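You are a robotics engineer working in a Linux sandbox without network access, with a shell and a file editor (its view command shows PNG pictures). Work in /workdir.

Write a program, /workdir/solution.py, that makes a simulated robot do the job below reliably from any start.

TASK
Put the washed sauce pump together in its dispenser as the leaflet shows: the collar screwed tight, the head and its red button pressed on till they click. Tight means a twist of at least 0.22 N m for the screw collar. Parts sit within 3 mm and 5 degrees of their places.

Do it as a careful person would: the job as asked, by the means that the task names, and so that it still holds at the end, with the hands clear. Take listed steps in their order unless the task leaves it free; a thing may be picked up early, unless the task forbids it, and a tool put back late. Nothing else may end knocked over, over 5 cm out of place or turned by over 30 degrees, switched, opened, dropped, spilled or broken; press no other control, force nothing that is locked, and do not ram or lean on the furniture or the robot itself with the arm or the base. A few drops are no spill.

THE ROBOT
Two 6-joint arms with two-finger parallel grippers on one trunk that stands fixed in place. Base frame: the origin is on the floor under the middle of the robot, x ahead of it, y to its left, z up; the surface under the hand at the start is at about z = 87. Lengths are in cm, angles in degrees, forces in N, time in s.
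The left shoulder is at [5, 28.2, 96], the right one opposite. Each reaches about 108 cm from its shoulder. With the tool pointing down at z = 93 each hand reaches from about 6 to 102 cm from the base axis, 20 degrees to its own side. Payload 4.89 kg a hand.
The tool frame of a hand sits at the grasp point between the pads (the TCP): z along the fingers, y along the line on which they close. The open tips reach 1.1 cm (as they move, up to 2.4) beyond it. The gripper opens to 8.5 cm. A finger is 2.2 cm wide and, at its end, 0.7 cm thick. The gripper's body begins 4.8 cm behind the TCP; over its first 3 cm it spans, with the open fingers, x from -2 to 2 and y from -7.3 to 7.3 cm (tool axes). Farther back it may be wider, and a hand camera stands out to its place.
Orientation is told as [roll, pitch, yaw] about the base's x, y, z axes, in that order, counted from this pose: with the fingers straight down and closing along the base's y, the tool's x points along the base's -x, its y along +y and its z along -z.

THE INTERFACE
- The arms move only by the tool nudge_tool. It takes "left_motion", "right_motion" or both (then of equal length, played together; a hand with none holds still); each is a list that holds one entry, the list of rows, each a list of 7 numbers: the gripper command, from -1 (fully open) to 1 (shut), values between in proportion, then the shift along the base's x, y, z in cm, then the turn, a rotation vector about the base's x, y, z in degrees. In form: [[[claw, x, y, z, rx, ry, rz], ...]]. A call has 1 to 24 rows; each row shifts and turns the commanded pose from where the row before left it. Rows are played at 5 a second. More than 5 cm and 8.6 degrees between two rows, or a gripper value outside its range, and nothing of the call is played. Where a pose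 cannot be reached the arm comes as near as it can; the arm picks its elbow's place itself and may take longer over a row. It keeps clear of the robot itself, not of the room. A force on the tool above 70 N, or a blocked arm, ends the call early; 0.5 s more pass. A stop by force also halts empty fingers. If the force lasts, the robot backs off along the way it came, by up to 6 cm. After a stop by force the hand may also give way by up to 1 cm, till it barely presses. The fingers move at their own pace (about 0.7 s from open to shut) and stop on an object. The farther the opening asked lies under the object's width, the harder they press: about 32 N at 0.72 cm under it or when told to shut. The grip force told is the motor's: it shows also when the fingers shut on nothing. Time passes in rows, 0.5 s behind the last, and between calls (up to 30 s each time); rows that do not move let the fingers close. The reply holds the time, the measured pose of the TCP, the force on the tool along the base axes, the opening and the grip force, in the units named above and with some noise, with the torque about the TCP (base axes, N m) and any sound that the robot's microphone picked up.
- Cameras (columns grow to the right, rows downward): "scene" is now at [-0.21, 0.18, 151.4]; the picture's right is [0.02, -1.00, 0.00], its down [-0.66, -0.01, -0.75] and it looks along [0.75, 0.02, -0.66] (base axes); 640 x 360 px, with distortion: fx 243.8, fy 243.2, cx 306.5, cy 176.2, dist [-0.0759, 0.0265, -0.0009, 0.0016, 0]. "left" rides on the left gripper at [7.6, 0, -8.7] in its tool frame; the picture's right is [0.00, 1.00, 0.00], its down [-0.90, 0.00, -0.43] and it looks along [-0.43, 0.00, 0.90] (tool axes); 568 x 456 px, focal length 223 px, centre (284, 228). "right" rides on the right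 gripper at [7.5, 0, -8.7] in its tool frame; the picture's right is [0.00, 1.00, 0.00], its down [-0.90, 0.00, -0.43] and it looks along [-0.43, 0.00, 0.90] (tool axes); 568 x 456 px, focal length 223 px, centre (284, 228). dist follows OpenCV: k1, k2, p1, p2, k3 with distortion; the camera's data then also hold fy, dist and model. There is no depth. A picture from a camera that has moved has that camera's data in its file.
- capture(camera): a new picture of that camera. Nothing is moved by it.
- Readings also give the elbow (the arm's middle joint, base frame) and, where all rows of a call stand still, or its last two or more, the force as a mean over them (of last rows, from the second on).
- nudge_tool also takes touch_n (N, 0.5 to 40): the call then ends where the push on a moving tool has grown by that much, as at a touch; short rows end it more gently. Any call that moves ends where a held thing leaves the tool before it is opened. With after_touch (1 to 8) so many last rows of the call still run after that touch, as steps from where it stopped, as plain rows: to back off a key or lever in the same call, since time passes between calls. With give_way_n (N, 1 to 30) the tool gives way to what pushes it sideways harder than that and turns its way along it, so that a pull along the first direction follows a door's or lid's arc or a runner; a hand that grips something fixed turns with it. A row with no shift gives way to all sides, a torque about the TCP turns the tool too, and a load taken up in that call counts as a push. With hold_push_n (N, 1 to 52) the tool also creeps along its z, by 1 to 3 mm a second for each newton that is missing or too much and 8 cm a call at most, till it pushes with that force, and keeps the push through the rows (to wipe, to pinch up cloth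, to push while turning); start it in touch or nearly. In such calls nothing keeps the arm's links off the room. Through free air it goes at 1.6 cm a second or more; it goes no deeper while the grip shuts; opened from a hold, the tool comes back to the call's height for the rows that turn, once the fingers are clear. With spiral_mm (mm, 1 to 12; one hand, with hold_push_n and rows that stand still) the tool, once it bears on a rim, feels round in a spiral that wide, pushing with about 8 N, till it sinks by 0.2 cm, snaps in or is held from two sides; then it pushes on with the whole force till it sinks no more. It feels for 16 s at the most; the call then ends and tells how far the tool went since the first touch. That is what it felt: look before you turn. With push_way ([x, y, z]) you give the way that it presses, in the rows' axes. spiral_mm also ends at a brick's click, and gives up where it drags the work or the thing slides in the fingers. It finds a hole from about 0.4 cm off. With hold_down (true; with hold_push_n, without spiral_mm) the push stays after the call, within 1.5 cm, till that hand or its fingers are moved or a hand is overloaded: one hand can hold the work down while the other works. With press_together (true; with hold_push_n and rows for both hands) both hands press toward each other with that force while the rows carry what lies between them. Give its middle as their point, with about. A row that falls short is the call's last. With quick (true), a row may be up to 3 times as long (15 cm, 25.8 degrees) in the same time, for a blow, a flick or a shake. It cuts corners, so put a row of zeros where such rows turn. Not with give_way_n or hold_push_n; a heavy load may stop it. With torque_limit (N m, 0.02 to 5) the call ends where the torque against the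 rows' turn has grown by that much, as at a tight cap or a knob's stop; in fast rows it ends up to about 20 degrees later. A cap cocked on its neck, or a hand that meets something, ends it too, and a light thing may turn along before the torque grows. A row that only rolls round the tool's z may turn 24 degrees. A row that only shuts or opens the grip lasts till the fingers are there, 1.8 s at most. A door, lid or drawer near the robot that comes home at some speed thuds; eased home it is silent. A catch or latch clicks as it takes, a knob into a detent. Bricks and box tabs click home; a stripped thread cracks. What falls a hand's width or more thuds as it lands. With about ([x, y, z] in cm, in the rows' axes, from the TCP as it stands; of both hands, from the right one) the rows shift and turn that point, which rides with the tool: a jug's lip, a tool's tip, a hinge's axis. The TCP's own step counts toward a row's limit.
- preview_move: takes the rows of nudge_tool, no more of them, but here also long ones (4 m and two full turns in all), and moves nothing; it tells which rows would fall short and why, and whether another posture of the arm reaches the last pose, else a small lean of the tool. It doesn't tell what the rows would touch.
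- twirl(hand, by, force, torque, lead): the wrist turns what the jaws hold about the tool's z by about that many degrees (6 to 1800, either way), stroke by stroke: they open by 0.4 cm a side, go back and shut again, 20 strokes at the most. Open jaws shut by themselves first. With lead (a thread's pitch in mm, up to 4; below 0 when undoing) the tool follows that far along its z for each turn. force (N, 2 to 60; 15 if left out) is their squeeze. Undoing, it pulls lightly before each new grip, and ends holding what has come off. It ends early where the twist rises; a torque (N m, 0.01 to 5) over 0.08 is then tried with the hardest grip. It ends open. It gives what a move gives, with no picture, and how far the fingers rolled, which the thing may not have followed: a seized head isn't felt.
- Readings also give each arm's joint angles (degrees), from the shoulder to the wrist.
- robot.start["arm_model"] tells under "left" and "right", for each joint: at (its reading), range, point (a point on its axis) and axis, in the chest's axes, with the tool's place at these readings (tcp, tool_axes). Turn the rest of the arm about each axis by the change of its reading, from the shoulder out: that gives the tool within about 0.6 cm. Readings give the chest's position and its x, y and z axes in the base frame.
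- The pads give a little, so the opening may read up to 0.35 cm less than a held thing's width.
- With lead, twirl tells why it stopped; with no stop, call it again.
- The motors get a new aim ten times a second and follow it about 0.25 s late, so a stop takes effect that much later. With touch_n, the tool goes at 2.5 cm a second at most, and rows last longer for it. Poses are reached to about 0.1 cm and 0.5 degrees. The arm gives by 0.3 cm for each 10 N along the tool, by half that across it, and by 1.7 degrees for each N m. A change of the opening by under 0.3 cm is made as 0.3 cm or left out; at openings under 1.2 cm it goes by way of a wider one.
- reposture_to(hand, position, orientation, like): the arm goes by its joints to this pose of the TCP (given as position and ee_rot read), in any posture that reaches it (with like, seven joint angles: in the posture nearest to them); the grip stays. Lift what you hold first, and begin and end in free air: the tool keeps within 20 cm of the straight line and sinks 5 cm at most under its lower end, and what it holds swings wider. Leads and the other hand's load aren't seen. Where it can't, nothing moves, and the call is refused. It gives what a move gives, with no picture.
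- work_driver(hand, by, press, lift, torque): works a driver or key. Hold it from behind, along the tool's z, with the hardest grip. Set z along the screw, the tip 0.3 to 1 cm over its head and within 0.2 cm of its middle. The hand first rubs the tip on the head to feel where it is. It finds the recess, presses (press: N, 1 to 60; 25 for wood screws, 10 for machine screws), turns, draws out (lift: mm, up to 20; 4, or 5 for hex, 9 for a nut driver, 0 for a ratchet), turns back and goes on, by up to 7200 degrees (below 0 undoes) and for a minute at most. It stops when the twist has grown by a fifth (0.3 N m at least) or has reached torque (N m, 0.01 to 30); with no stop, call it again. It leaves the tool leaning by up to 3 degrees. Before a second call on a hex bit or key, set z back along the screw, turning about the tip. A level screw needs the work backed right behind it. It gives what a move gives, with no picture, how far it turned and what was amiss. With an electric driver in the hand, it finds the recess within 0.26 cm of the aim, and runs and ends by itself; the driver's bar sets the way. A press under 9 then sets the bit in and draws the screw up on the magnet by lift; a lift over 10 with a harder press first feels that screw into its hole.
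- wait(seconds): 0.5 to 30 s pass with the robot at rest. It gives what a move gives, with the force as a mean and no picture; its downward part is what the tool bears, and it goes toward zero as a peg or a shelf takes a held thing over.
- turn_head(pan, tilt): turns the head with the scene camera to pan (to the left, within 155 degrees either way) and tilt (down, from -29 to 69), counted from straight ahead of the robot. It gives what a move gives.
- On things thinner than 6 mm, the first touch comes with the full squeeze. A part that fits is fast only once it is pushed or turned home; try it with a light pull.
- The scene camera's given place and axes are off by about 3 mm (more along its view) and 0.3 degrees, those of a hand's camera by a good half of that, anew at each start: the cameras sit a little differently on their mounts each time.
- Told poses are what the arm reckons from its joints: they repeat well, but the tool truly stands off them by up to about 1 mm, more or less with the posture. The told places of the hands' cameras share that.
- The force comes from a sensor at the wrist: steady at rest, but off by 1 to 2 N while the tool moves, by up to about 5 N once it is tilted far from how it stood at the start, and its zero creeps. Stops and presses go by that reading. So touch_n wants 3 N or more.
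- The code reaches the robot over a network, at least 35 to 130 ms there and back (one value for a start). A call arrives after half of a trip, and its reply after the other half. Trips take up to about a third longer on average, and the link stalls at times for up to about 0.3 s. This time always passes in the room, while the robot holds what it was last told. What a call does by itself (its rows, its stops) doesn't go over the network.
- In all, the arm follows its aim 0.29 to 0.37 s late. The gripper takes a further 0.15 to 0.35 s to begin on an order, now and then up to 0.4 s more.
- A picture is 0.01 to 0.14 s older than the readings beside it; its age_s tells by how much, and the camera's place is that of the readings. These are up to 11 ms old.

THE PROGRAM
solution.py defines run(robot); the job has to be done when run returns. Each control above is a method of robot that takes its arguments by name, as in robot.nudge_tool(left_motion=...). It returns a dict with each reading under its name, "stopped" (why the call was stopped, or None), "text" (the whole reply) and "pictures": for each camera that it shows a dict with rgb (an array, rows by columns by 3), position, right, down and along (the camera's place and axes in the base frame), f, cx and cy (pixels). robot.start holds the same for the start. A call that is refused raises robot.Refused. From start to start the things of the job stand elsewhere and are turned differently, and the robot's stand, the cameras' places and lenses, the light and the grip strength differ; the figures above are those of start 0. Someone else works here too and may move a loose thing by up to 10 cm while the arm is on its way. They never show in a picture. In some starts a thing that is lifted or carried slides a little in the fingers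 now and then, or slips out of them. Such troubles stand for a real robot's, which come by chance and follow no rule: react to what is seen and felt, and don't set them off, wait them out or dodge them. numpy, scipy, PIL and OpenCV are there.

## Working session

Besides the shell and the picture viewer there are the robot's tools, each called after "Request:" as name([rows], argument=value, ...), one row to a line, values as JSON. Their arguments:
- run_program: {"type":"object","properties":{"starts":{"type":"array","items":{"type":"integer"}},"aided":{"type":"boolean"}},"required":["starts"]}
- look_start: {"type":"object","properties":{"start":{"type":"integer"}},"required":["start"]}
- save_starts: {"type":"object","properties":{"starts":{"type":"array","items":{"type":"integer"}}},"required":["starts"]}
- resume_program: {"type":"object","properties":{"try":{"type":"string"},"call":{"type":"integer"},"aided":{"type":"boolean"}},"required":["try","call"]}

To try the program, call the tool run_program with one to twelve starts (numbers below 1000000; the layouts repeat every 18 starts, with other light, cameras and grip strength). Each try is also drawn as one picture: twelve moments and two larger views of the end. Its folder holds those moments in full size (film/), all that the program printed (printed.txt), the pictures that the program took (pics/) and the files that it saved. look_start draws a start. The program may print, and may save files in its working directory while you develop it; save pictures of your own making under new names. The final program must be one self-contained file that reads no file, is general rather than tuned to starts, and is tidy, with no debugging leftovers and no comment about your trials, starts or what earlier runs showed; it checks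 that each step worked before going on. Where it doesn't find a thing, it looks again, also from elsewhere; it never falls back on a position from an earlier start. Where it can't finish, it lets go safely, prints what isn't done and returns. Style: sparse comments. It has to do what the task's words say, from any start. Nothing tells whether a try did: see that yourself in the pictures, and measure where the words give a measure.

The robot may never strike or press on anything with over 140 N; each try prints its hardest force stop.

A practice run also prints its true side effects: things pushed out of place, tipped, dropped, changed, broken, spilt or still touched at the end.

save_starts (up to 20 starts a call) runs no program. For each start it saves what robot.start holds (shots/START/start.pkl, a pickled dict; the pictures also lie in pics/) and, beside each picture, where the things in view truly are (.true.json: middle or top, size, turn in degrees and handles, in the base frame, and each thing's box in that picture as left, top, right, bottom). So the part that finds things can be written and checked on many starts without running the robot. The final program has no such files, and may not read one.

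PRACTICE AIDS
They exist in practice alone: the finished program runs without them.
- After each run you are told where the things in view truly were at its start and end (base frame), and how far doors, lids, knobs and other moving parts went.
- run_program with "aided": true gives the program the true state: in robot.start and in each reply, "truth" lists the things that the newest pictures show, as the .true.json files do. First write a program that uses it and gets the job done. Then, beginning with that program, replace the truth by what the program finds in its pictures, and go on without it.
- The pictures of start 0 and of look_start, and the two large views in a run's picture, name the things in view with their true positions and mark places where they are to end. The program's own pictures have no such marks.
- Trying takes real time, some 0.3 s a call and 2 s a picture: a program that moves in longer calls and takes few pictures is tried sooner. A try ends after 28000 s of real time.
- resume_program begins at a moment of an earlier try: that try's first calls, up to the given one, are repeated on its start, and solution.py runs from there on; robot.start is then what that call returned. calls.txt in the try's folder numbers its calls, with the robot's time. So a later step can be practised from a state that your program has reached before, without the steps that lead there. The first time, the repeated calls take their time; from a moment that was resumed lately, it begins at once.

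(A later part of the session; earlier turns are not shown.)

```bash
cd /workdir; cat > tab2.py <<'E'
import json,glob,pickle,collections
D=collections.defaultdict(list)
for s in range(18):
    T={}
    for f in glob.glob(f'shots/{s}/pics/*.true.json'):
        for t in json.load(open(f))['things']: T[t['name']]=t
    d=T['sauce dispenser']['centre']
    for n in T:
        t=T[n]
        if 'size' not in t: continue
        c=t['centre']
        D[n].append('%d:(%.1f,%.1f,%.1f|%d,%d)'%(s,c[0]-d[0],c[1]-d[1],c[2],t['yaw'],t['tilt']) if n!='sauce dispenser' else '%d:(%.1f,%.1f,%.1f|%d)'%(s,*c,t['yaw']))
for n in sorted(D): print(n,' '.join(D[n]));print()
E
python3 tab2.py
```

```text
guide bush 0:(17.4,0.1,87.9|83,0) 1:(14.4,-9.4,88.7|-169,0) 2:(12.5,-2.8,88.7|129,0) 3:(17.4,-17.0,87.9|66,0) 4:(11.5,1.4,88.7|-171,0) 5:(18.9,2.9,87.9|-78,180) 6:(16.1,-15.1,88.3|98,52) 7:(13.5,5.4,88.7|-18,0) 8:(14.5,-19.7,88.7|75,0) 9:(13.8,-2.5,88.7|-91,0) 10:(10.7,7.6,88.7|59,0) 11:(18.6,-16.6,87.9|10,0) 12:(11.7,-9.0,88.7|23,0) 13:(14.0,-11.1,88.7|-99,0) 14:(17.9,-6.7,87.9|-15,0) 15:(-1.4,-9.2,88.7|-100,3) 16:(13.8,5.9,88.7|33,0) 17:(0.5,-11.0,88.8|-90,0)

neck gasket 0:(0.5,16.0,88.7|-90,0) 1:(0.5,16.0,88.7|-90,0) 2:(0.5,16.0,88.7|-90,0) 3:(0.5,16.0,88.7|-90,0) 4:(0.5,16.0,88.7|-90,0) 5:(0.5,16.0,88.7|-90,0) 6:(0.5,16.0,88.7|-90,0) 7:(0.5,16.0,88.7|-90,0) 8:(0.5,16.0,88.7|-90,0) 9:(0.5,16.0,88.7|-90,0) 10:(0.5,16.0,88.7|-90,0) 11:(0.5,16.0,88.7|-90,0) 12:(0.5,16.0,88.7|-90,0) 13:(0.5,16.0,88.7|-90,0) 14:(0.5,16.0,88.7|-90,0) 15:(0.5,16.0,88.7|-90,0) 16:(0.5,16.0,88.7|-90,0) 17:(0.5,16.0,88.7|-90,0)

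portion ring 0:(5.1,-34.2,87.6|-162,0) 1:(18.5,-26.6,87.6|-102,0) 2:(16.4,-26.5,87.6|149,0) 3:(12.4,-33.2,87.6|-86,0) 4:(5.8,-33.0,87.6|-119,0) 5:(-4.6,-24.4,88.4|-177,0) 6:(-8.3,-29.7,88.1|108,29) 7:(15.5,-26.0,88.2|13,36) 8:(11.9,-33.1,87.6|-86,0) 9:(6.5,-33.7,87.6|-136,0) 10:(0.5,-26.2,88.4|-90,0) 11:(9.6,-33.5,87.6|-32,0) 12:(7.3,-34.2,87.6|45,0) 13:(8.6,-37.9,87.6|-16,0) 14:(6.2,-33.7,87.6|139,0) 15:(11.8,-32.6,87.6|-77,0) 16:(10.2,-31.8,87.6|14,0) 17:(9.3,-28.8,88.4|-48,0)

pump barrel 0:(9.9,1.4,92.7|170,0) 1:(9.0,16.0,92.7|-90,0) 2:(9.0,16.0,92.7|-90,0) 3:(8.1,12.9,92.7|-35,0) 4:(9.0,16.0,92.7|-90,0) 5:(6.7,13.4,92.7|-99,0) 6:(9.0,16.0,92.7|-90,0) 7:(7.2,13.3,92.7|105,0) 8:(9.8,8.9,92.7|-79,0) 9:(9.0,16.0,92.7|-90,0) 10:(9.0,16.0,92.7|-90,0) 11:(7.3,13.0,92.7|-32,0) 12:(9.0,16.0,92.7|-90,0) 13:(9.0,16.0,92.7|-90,0) 14:(9.9,3.6,92.7|83,0) 15:(9.0,16.0,92.7|-90,0) 16:(9.0,16.0,92.7|-90,0) 17:(8.9,12.5,92.7|-123,0)

pump head 0:(16.2,-19.9,88.8|86,29) 1:(9.0,-23.2,89.7|-90,0) 2:(9.0,-23.2,89.7|-90,0) 3:(1.8,-21.9,89.3|89,0) 4:(-3.5,-20.2,89.3|-40,0) 5:(9.0,-23.2,89.7|-90,0) 6:(-8.1,-18.5,89.3|165,0) 7:(-6.6,-12.2,89.3|103,0) 8:(-2.7,-17.5,89.3|-22,0) 9:(-8.1,-15.4,89.3|84,0) 10:(13.3,-24.0,89.3|-35,0) 11:(13.9,-22.7,89.2|-4,6) 12:(-8.9,-14.6,89.3|126,0) 13:(17.4,-22.1,88.5|75,0) 14:(19.3,-24.0,88.8|9,7) 15:(10.6,-23.3,89.3|23,0) 16:(10.7,-22.4,89.3|28,0) 17:(-8.1,-15.3,89.3|-87,0)

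pump plunger 0:(9.0,-14.0,92.5|-90,0) 1:(9.0,-14.0,92.5|-90,0) 2:(9.0,-14.0,92.5|-90,0) 3:(9.0,-14.0,92.5|-90,0) 4:(9.0,-14.0,92.5|-90,0) 5:(9.0,-14.0,92.5|-90,0) 6:(9.0,-14.0,92.5|-90,0) 7:(9.0,-14.0,92.5|-90,0) 8:(9.0,-14.0,92.5|-90,0) 9:(9.0,-14.0,92.5|-90,0) 10:(9.0,-14.0,92.5|-90,0) 11:(9.0,-14.0,92.5|-90,0) 12:(9.0,-14.0,92.5|-90,0) 13:(9.0,-14.0,92.5|-90,0) 14:(9.0,-14.0,92.5|-90,0) 15:(9.0,-14.0,92.5|-90,0) 16:(9.0,-14.0,92.5|-90,0) 17:(9.0,-14.0,92.5|-90,0)

push button 0:(-8.7,11.2,88.5|-125,0) 1:(-9.7,2.1,88.2|103,25) 2:(15.5,10.8,88.3|-21,28) 3:(-5.5,10.0,88.5|-90,0) 4:(-9.6,-4.1,88.3|179,26) 5:(-8.4,9.6,88.5|-119,0) 6:(-5.5,10.0,88.5|-90,0) 7:(-9.5,5.3,88.3|62,28) 8:(-9.8,-1.6,88.2|156,23) 9:(-7.1,12.6,88.5|158,0) 10:(-5.5,10.0,88.5|-90,0) 11:(-6.9,8.9,88.5|14,0) 12:(10.7,9.5,88.5|-132,0) 13:(-5.5,10.0,88.5|-90,0) 14:(-2.2,9.6,88.5|44,0) 15:(-7.6,10.3,88.5|-107,0) 16:(-8.4,10.7,88.5|165,0) 17:(-2.8,10.1,88.5|-174,0)

return spring 0:(17.3,13.7,88.0|93,90) 1:(17.4,23.4,88.0|90,90) 2:(-4.2,24.5,90.0|-130,0) 3:(5.2,24.1,90.0|113,0) 4:(13.1,24.2,90.0|105,0) 5:(-11.3,16.3,88.0|-90,90) 6:(3.2,24.7,90.0|93,0) 7:(-7.1,13.0,90.0|-112,0) 8:(12.7,14.1,90.0|174,0) 9:(13.7,13.3,90.0|6,0) 10:(-4.3,18.1,90.0|170,0) 11:(-5.2,18.4,90.0|-143,0) 12:(6.3,25.0,90.0|-164,0) 13:(13.3,26.6,90.0|-47,0) 14:(5.4,22.1,90.0|-147,0) 15:(-12.3,16.5,88.0|90,90) 16:(-5.4,20.9,90.0|13,0) 17:(-8.5,27.2,90.0|-121,0)

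sanitiser spray 0:(24.0,-35.0,100.5|-30,0) 1:(24.0,-35.0,100.5|-30,0) 3:(24.0,-35.0,100.5|-30,0) 4:(24.0,-35.0,100.5|-30,0) 7:(24.0,-35.0,100.5|-30,0) 8:(24.0,-35.0,100.5|-30,0) 10:(24.0,-35.0,100.5|-30,0) 11:(24.0,-35.0,100.5|-30,0) 13:(24.0,-35.0,100.5|-30,0) 14:(24.0,-35.0,100.5|-30,0) 15:(24.0,-35.0,100.5|-30,0)

sauce dispenser 0:(66.0,4.5,93.4|-90) 1:(56.0,-0.5,93.4|-90) 2:(56.0,-10.5,93.4|-90) 3:(56.0,-0.5,93.4|-90) 4:(56.0,-0.5,93.4|-90) 5:(71.0,-10.5,93.4|-90) 6:(66.0,4.5,93.4|-90) 7:(56.0,-10.5,93.4|-90) 8:(56.0,-0.5,93.4|-90) 9:(56.0,4.5,93.4|-90) 10:(66.0,-10.5,93.4|-90) 11:(61.0,-0.5,93.4|-90) 12:(56.0,4.5,93.4|-90) 13:(66.0,9.5,93.4|-90) 14:(56.0,-0.5,93.4|-90) 15:(56.0,-0.5,93.4|-90) 16:(66.0,-5.5,93.4|-90) 17:(61.0,-0.5,93.4|-90)

sauce pump leaflet 2:(30.4,11.4,100.3|-94,0) 3:(31.2,8.7,100.3|-92,0) 9:(28.5,10.2,100.3|-87,0) 12:(28.7,10.7,100.3|-84,0) 15:(29.3,9.1,100.3|-89,0) 17:(28.5,9.1,100.3|-87,0)

sauce pump parts board 0:(3.0,0.0,88.6|-90,0) 1:(3.0,0.0,88.6|-90,0) 2:(3.0,0.0,88.6|-90,0) 3:(3.0,0.0,88.6|-90,0) 4:(3.0,0.0,88.6|-90,0) 6:(3.0,0.0,88.6|-90,0) 7:(3.0,0.0,88.6|-90,0) 8:(3.0,0.0,88.6|-90,0) 9:(3.0,0.0,88.6|-90,0) 11:(3.0,0.0,88.6|-90,0) 12:(3.0,0.0,88.6|-90,0) 13:(3.0,0.0,88.6|-90,0) 14:(3.0,0.0,88.6|-90,0) 15:(3.0,0.0,88.6|-90,0) 16:(3.0,0.0,88.6|-90,0) 17:(3.0,0.0,88.6|-90,0)

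screw collar 0:(-1.1,-16.6,90.1|171,0) 1:(0.5,-18.8,90.1|-90,0) 2:(2.1,-17.1,90.1|-13,0) 3:(0.6,-11.5,90.1|116,0) 4:(14.0,-8.3,90.1|13,0) 5:(-2.6,-18.1,90.1|82,0) 6:(11.0,4.8,90.1|-97,0) 7:(18.8,-18.7,89.3|-168,0) 8:(14.4,-9.3,90.1|86,0) 9:(2.2,-20.6,90.1|-161,0) 10:(11.8,-0.6,90.1|-129,0) 11:(0.5,-18.8,90.1|-90,0) 12:(16.0,-16.6,89.9|-173,15) 13:(0.8,-11.0,90.1|-20,0) 14:(1.4,-17.2,90.1|-173,0) 15:(0.5,-18.8,90.1|-90,0) 16:(0.9,-15.4,90.1|44,0) 17:(10.9,-1.9,90.1|-100,0)

sink plug 1:(25.0,-55.0,88.8|-180,0)

valve ball 0:(-10.4,21.3,87.8|91,0) 1:(-5.7,14.5,88.6|-154,0) 2:(13.7,26.0,88.6|-134,0) 3:(-7.6,28.6,88.6|116,0) 4:(5.8,23.9,88.6|90,0) 5:(-7.7,25.0,88.6|-42,0) 6:(15.9,19.1,87.8|-90,0) 7:(1.4,27.1,88.6|-31,0) 8:(13.3,21.6,88.6|14,0) 9:(5.0,25.2,88.6|-9,0) 10:(2.2,22.1,88.6|104,0) 11:(-1.3,31.2,87.8|-53,0) 12:(13.5,21.5,88.6|-163,0) 13:(18.7,18.8,87.8|62,142) 14:(-8.6,20.3,88.6|163,0) 15:(13.7,24.9,88.6|146,0) 16:(5.1,26.0,88.6|142,0) 17:(7.9,20.6,88.6|99,0)
```

View /workdir/v/sc0.png

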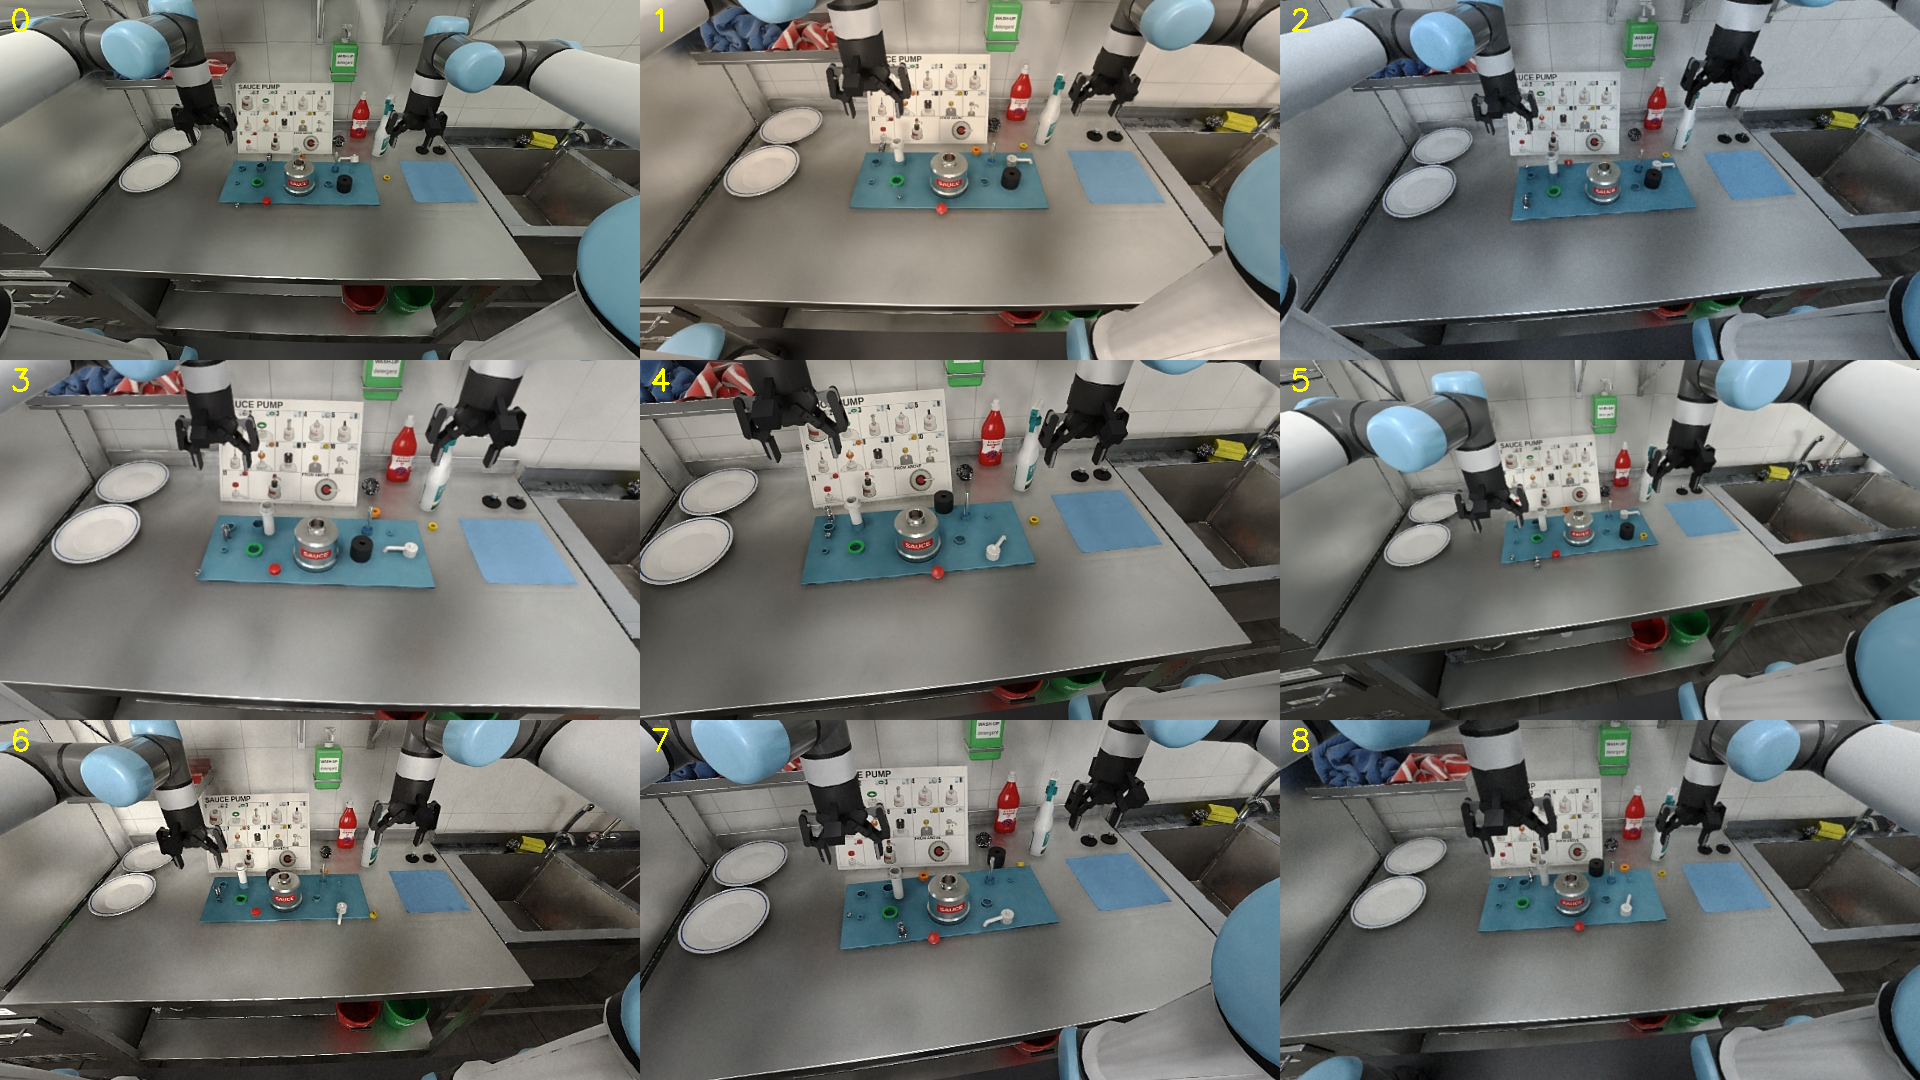

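```bash
cd /workdir; cat > lib0.py <<'E'
import numpy as np, cv2, time, pickle
from scipy.spatial.transform import Rotation as Rot
DOWN=np.diag([-1.,1.,-1.])
def rpy(r,p,y): return Rot.from_euler('xyz',[r,p,y],degrees=True).as_matrix()
class Arm:
    def __init__(s,robot,side):
        s.robot=robot; s.side=side; s.take(robot.start); s.sync(); s.claw=-1
    def take(s,r):
        s.r=r; s.p=np.array(r[s.side+'_position'],float); s.R=rpy(*r[s.side+'_ee_rot'])
        s.F=np.array(r[s.side+'_contact_force']); s.T=np.array(r[s.side+'_torque']); s.w=r[s.side+'_gripper_width']
    def sync(s): s.cp=s.p.copy(); s.cR=s.R.copy()
    def rows(s,rows,**k):
        r=s.robot.nudge_tool(**{s.side+'_motion':[[list(map(float,x)) for x in rows]]},**k); s.take(r); return r
    def go(s,p,R=None,step=4.,turn=8.,**k):
        R=s.R if R is None else R
        d=np.array(p)-s.p; rv=Rot.from_matrix(R@s.R.T).as_rotvec(degrees=True)
        n=int(max(1,np.ceil(np.linalg.norm(d)/step),np.ceil(np.linalg.norm(rv)/turn)))
        rows=[[s.claw,*(d/n),*(rv/n)]]*n
        for i in range(0,n,24): r=s.rows(rows[i:i+24],**k)
        return r
def save(pic,name):
    cv2.imwrite(name+'.png',pic['rgb'][:,:,::-1]); pickle.dump(pic,open(name+'.pkl','wb'))
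E
cat lib0.py > solution.py; cat >> solution.py <<'E'
def run(robot):
    L=Arm(robot,'left'); R=Arm(robot,'right')
    r=L.go([60,5,118],rpy(0,-45,0)); print(r['text']); print(r.keys(), r.get('pictures',{}).keys())
    for i,p in enumerate([[76,12,112],[78,12,108],[78,1,108],[78,-10,108],[74,1,106]]):
        r=L.go(p,rpy(0,-45,0)); print(L.p, r['stopped'], r['time_s'])
        r=robot.capture(camera='left'); save(r['pictures']['left'],f'leaf{i}')
    print(r['text'])
    L.go([60,15,118],rpy(0,0,0))
E
```

```text
(no output)
```

Request:
run_program(starts=[2], aided=true)

```text
start 2: the program ran to its end; ended at 13 s after 12 calls; force stops 0; side effects: none; picture: runs/003_start2/film.png
truly, at the start (base frame, cm): neck gasket middle [56.5, 5.5, 88.7], turned -90.0 degrees; pump barrel middle [65.0, 5.5, 92.7], turned -90.0 degrees; valve ball middle [69.7, 15.5, 88.6], turned -134.0 degrees; return spring middle [51.8, 14.0, 90.0], turned -130.0 degrees; pump plunger middle [65.0, -24.5, 92.5], turned -90.0 degrees; guide bush middle [68.5, -13.3, 88.7], turned 129.0 degrees; portion ring middle [72.4, -37.0, 87.6], turned 149.0 degrees; screw collar middle [58.1, -27.6, 90.1], turned -13.0 degrees; pump head middle [65.0, -33.7, 89.7], turned -90.0 degrees; push button middle [71.5, 0.3, 88.3], turned -21.0 degrees; sauce dispenser middle [56.0, -10.5, 93.4], turned -90.0 degrees; sanitiser spray trigger middle [76.8, -43.7, 109.5], turned to -0.0 degrees (shut 0.0, open 20.0); striped glass cloth middle [86.6, 29.8, 120.9], its own corners [[96.2, 33.3, 118.6], [91.8, 19.4, 119.2], [91.7, 20.2, 121.6], [73.7, 40.9, 122.2]], 25% lying open; sauce pump parts board middle [59.0, -10.5, 88.6], turned -90.0 degrees; sauce pump leaflet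 middle [86.4, 0.9, 100.3], turned -94.0 degrees
truly, at the end (base frame, cm): neck gasket middle [56.5, 5.5, 88.7], turned -90.0 degrees; pump barrel middle [65.0, 5.5, 92.7], turned -90.0 degrees; return spring middle [51.8, 14.0, 90.0], turned -130.0 degrees; pump plunger middle [65.0, -24.5, 92.5], turned -90.0 degrees; guide bush middle [68.5, -13.3, 88.7], turned 129.0 degrees; portion ring middle [72.4, -37.0, 87.6], turned 149.0 degrees; screw collar middle [58.1, -27.6, 90.1], turned -13.0 degrees; pump head middle [65.0, -33.7, 89.7], turned -90.0 degrees; push button middle [71.5, 0.3, 88.3], turned -21.0 degrees; striped glass cloth middle [86.6, 29.8, 120.9], its own corners [[96.2, 33.3, 118.6], [91.8, 19.4, 119.2], [91.7, 20.2, 121.6], [73.7, 40.9, 122.2]], 25% lying open; sanitiser spray trigger middle [76.8, -43.7, 109.5], turned to -0.0 degrees (shut 0.0, open 20.0); sauce pump leaflet middle [86.4, 0.9, 100.3], turned -94.0 degrees; sauce dispenser middle [56.0, -10.5, 93.4], turned -90.0 degrees; sauce pump parts board middle [59.0, -10.5, 88.6], turned -90.0 degrees
truly, parts that move: sanitiser spray trigger turns from 0 (shut) to 20 (open) degrees: -0 at the start, -0 to -0 on the way, -0 at the end; detergent pump head slides from 0 (shut) to 18 (open) mm: -0 at the start, -0 to -0 on the way, -0 at the end
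time_s: 1.9
left_position: [60.01, 5.09, 117.99]
left_ee_rot: [0.0, -44.6, 0.2]
left_contact_force: [-0.7, 0.8, -0.7]
left_torque: [-0.09, -0.2, -0.06]
left_gripper_width: 8.5
left_gripper_force: 0.1
left_joint angles: [30.1, 6.6, 0.0, 97.3, 144.3, 110.7, 22.6]
left_elbow: [9.92, 38.9, 138.21]
right_position: [46.68, -31.03, 124.31]
right_ee_rot: [0.0, -0.1, 0.0]
right_contact_force: [0.4, -0.1, 0.5]
right_torque: [0.02, 0.06, 0.01]
right_gripper_width: 8.5
right_gripper_force: 0.1
right_joint angles: [-3.5, -10.5, 0.0, 84.7, 74.2, 90.0, -3.4]
right_elbow: [-1.69, -40.77, 137.78]
left joints allow a turn about the tool's z of: [190.0, -150.0]
chest position: [-0.01, -0.01, 95.99]
chest axes: [[1.0, 0.0, 0.0], [0.0, 1.0, 0.0], [0.0, 0.0, 1.0]]
head pan, tilt: [-4.9, 44.7]
dict_keys(['stopped', 'text', 'time_s', 'left_position', 'left_ee_rot', 'left_contact_force', 'left_torque', 'left_gripper_width', 'left_gripper_force', 'left_joint angles', 'left_elbow', 'right_position', 'right_ee_rot', 'right_contact_force', 'right_torque', 'right_gripper_width', 'right_gripper_force', 'right_joint angles', 'right_elbow', "left joints allow a turn about the tool's z of", 'chest position', 'chest axes', 'head pan, tilt', 'truth', 'pictures']) dict_keys([])
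[ 76.    11.93 111.96] None 3.8
[ 77.95  12.01 108.  ] None 5.0
[ 78.04   1.06 108.02] None 7.2
[ 77.99 -10.02 108.01] None 8.7
[ 74.02   0.81 105.97] None 10.9
taken
```

```bash
cd /workdir; ls runs/003_start2 runs/003_start2/*; cat runs/003_start2/calls.txt; cd runs/003_start2; python3 -c "
import cv2,numpy as np,glob
for i in range(5):
    f=glob.glob(f'**/leaf{i}.png',recursive=True)[0]
    im=cv2.imread(f)[::-1,::-1]
    cv2.imwrite(f'/workdir/v/leaf{i}.png',cv2.resize(im,None,fx=2.5,fy=2.5,interpolation=cv2.INTER_CUBIC))
"
```

```text
runs/003_start2/calls.txt
runs/003_start2/film.png
runs/003_start2/leaf0.pkl
runs/003_start2/leaf0.png
runs/003_start2/leaf1.pkl
runs/003_start2/leaf1.png
runs/003_start2/leaf2.pkl
runs/003_start2/leaf2.png
runs/003_start2/leaf3.pkl
runs/003_start2/leaf3.png
runs/003_start2/leaf4.pkl
runs/003_start2/leaf4.png
runs/003_start2/printed.txt
runs/003_start2/solution.py

runs/003_start2:
calls.txt
film
film.png
leaf0.pkl
leaf0.png
leaf1.pkl
leaf1.png
leaf2.pkl
leaf2.png
leaf3.pkl
leaf3.png
leaf4.pkl
leaf4.png
pics
printed.txt
solution.py

runs/003_start2/film:
00_0s.png
01_0s.png
02_5s.png
03_5s.png
04_5s.png
05_5s.png
06_11s.png
07_11s.png
08_11s.png
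09_11s.png
10_13s.png
11_13s.png

runs/003_start2/pics:
000_left.json
000_left.png
000_right.json
000_right.png
000_scene.json
000_scene.png
003_left.json
003_left.png
005_left.json
005_left.png
008_left.json
008_left.png
010_left.json
010_left.png
013_left.json
013_left.png
1 1.9 s nudge_tool
2 3.8 s nudge_tool
3 3.8 s capture
4 5.0 s nudge_tool
5 5.0 s capture
6 7.2 s nudge_tool
7 7.3 s capture
8 8.7 s nudge_tool
9 8.7 s capture
10 10.9 s nudge_tool
11 11.0 s capture
12 13.1 s nudge_tool
```

View /workdir/v/leaf2.png

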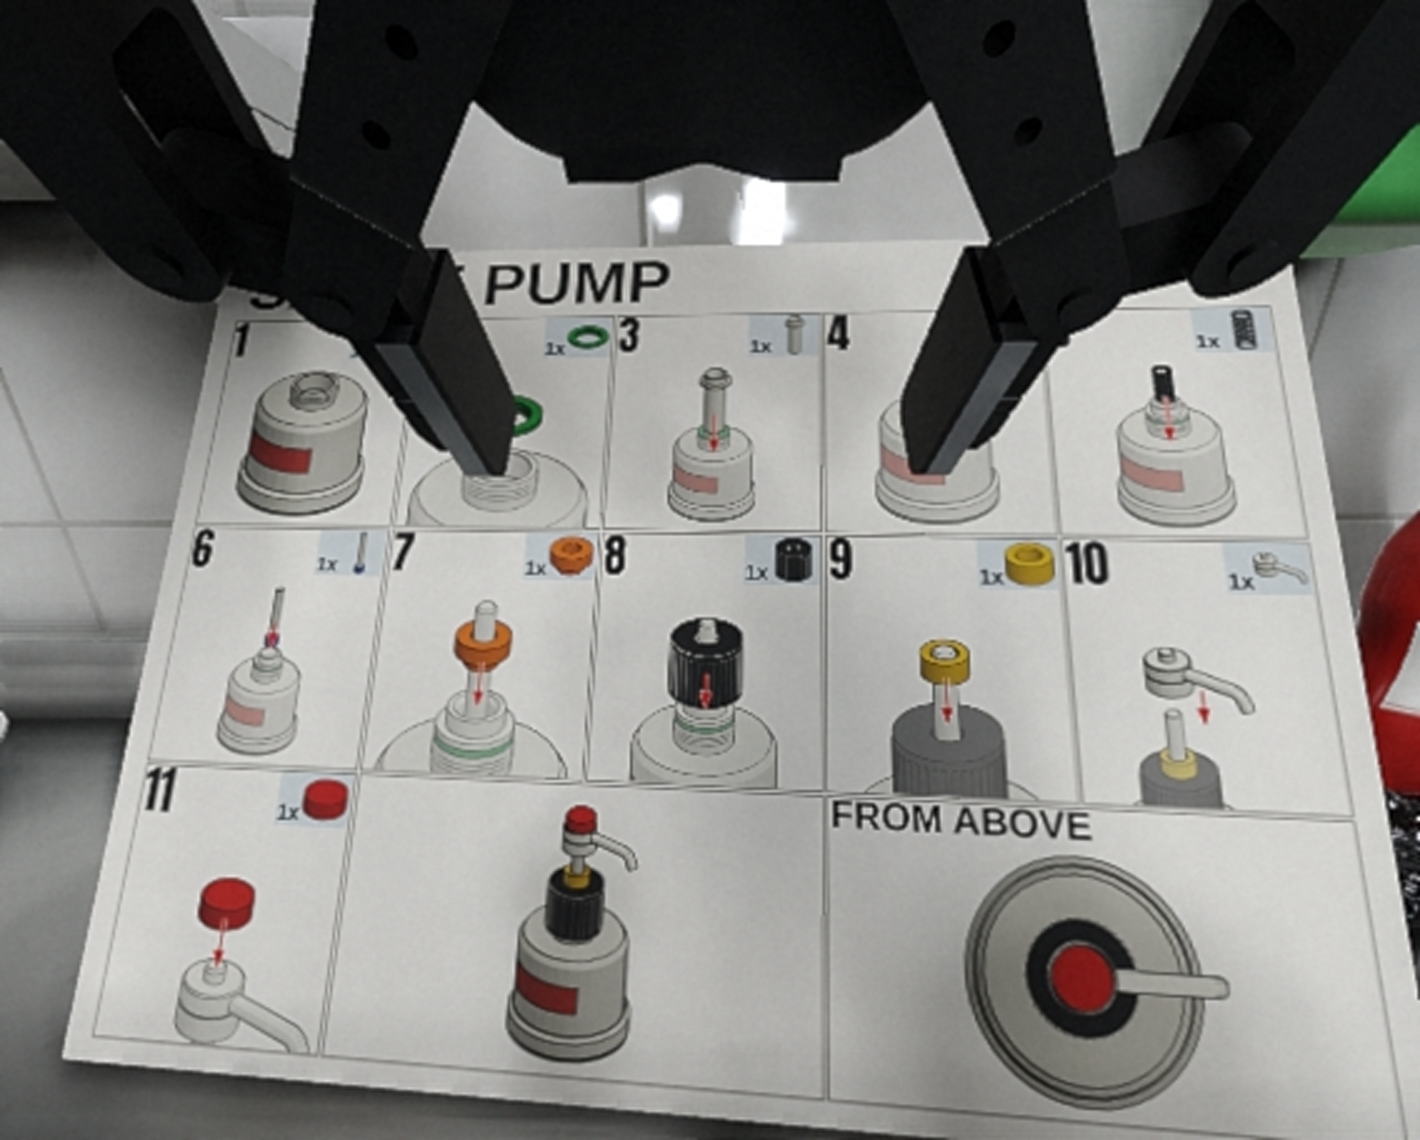

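View /workdir/runs/003_start2/film.png

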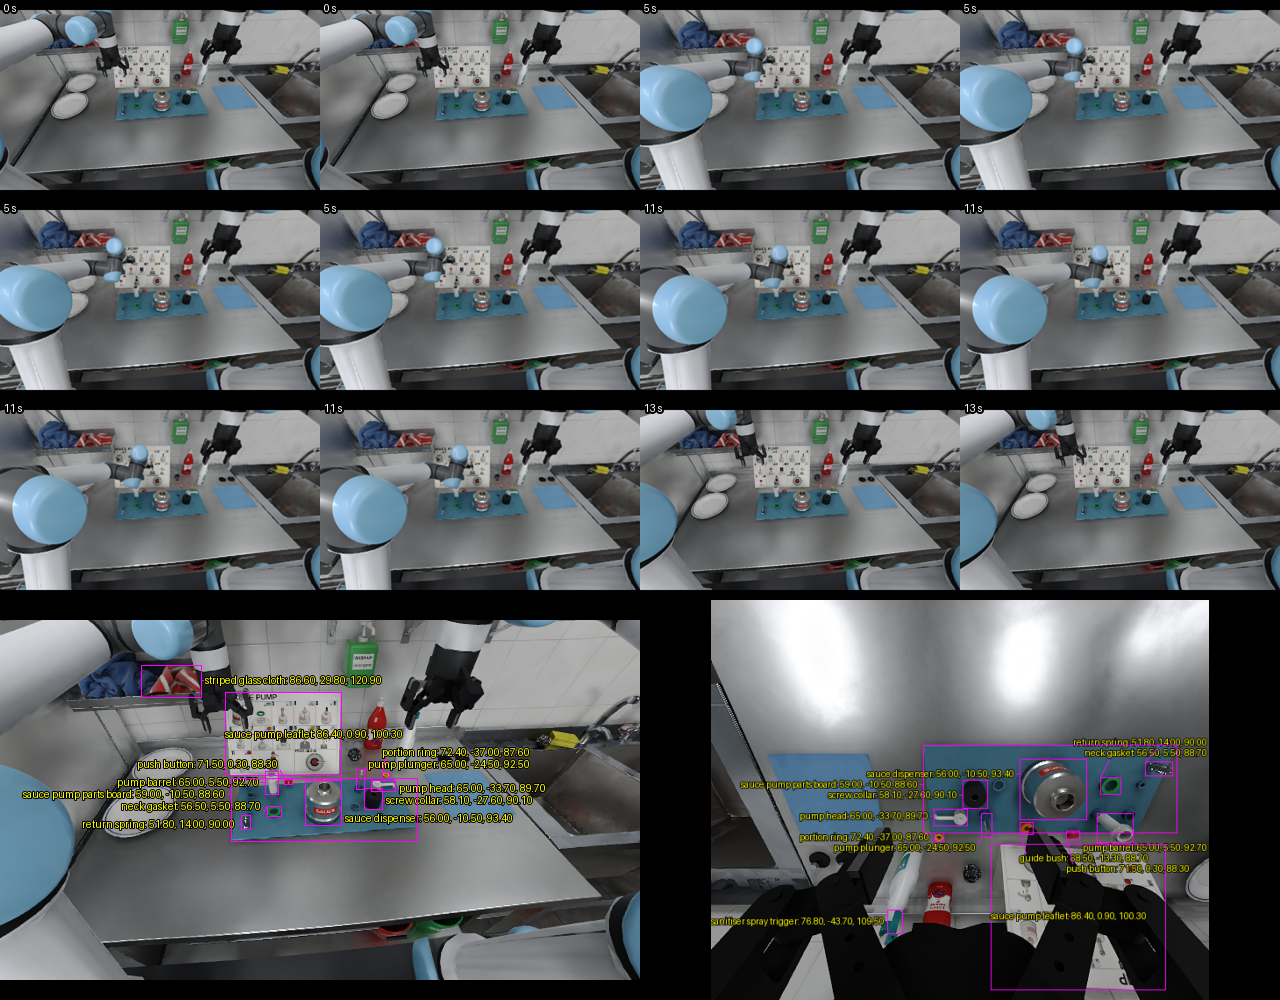

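View /workdir/v/leaf1.png

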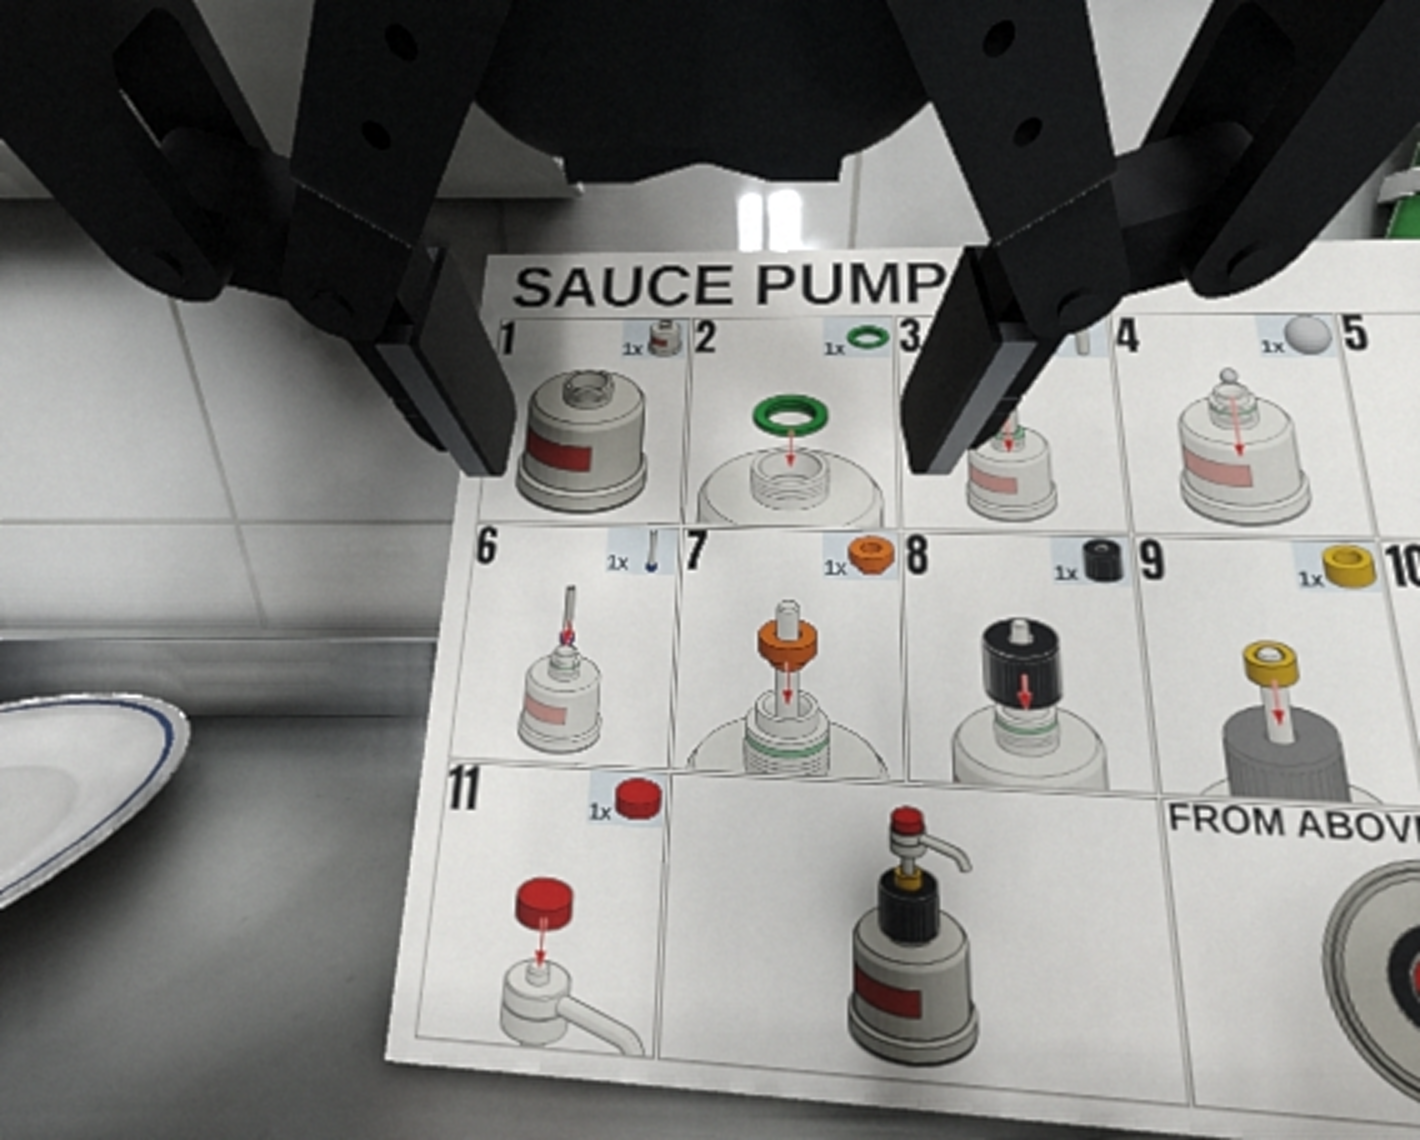

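View /workdir/v/leaf3.png

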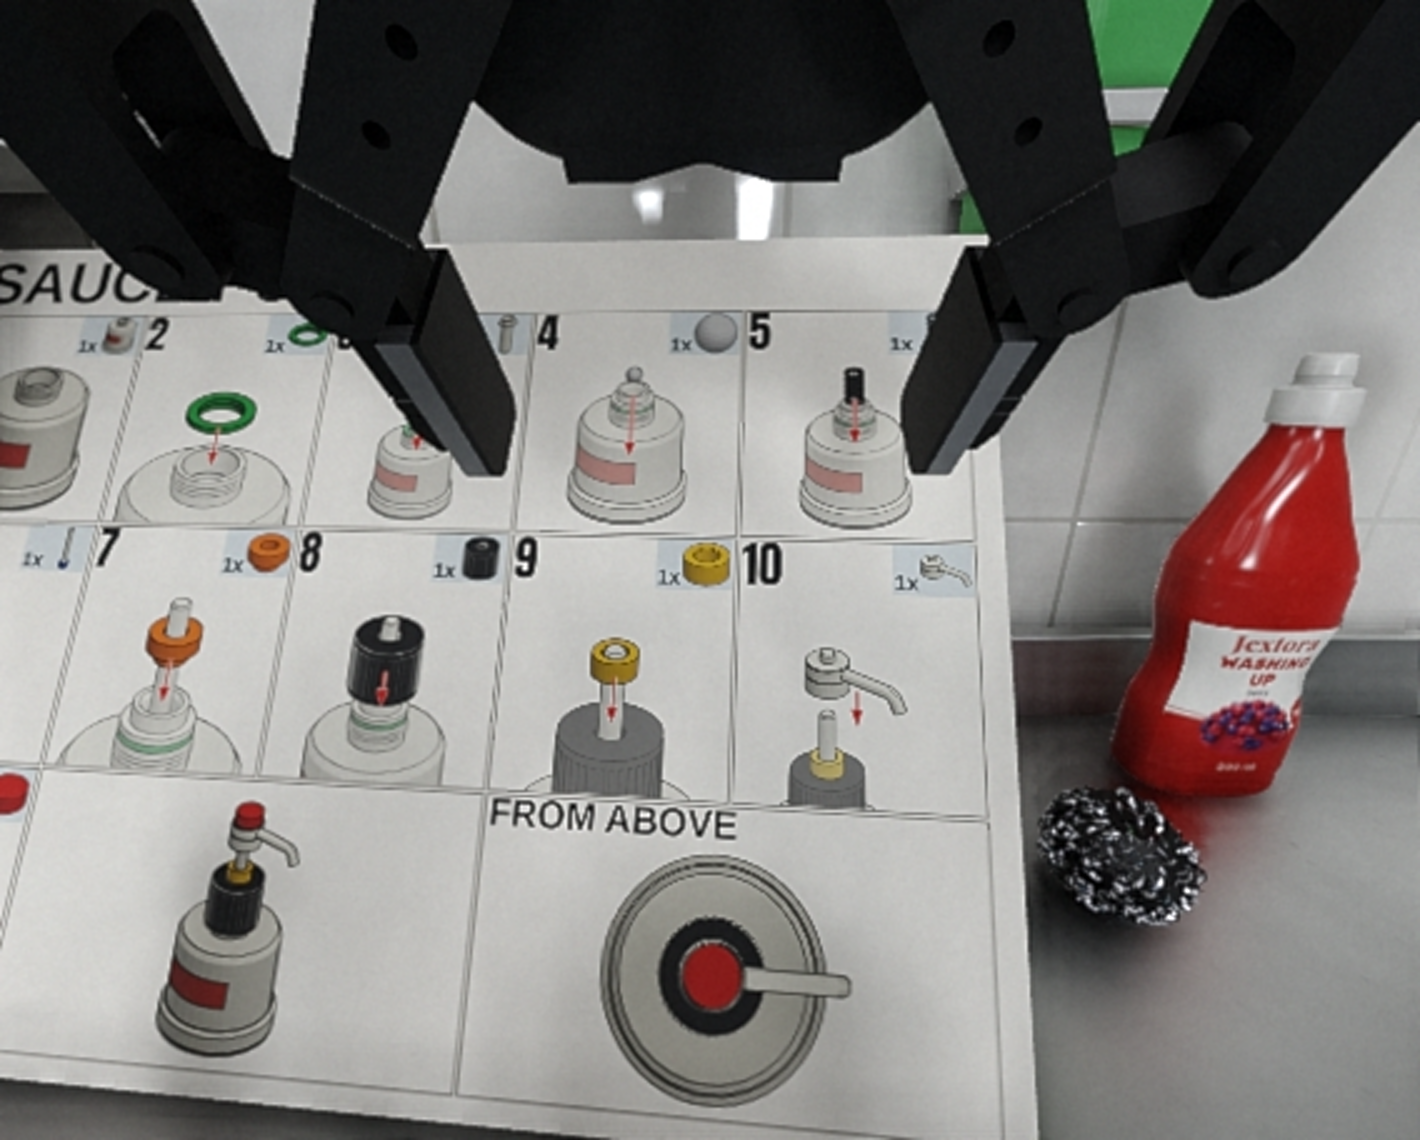

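Request:
save_starts(starts=[18,19,23,24,25,30,36,41,42,60])

```text
shots/18: start.pkl, pics/000_scene.true.json, pics/000_right.true.json, pics/000_left.true.json
shots/19: start.pkl, pics/000_scene.true.json, pics/000_right.true.json, pics/000_left.true.json
shots/23: start.pkl, pics/000_scene.true.json, pics/000_right.true.json, pics/000_left.true.json
shots/24: start.pkl, pics/000_scene.true.json, pics/000_right.true.json, pics/000_left.true.json
shots/25: start.pkl, pics/000_scene.true.json, pics/000_right.true.json, pics/000_left.true.json
shots/30: start.pkl, pics/000_scene.true.json, pics/000_right.true.json, pics/000_left.true.json
shots/36: start.pkl, pics/000_scene.true.json, pics/000_right.true.json, pics/000_left.true.json
shots/41: start.pkl, pics/000_scene.true.json, pics/000_right.true.json, pics/000_left.true.json
shots/42: start.pkl, pics/000_scene.true.json, pics/000_right.true.json, pics/000_left.true.json
shots/60: start.pkl, pics/000_scene.true.json, pics/000_right.true.json, pics/000_left.true.json
```

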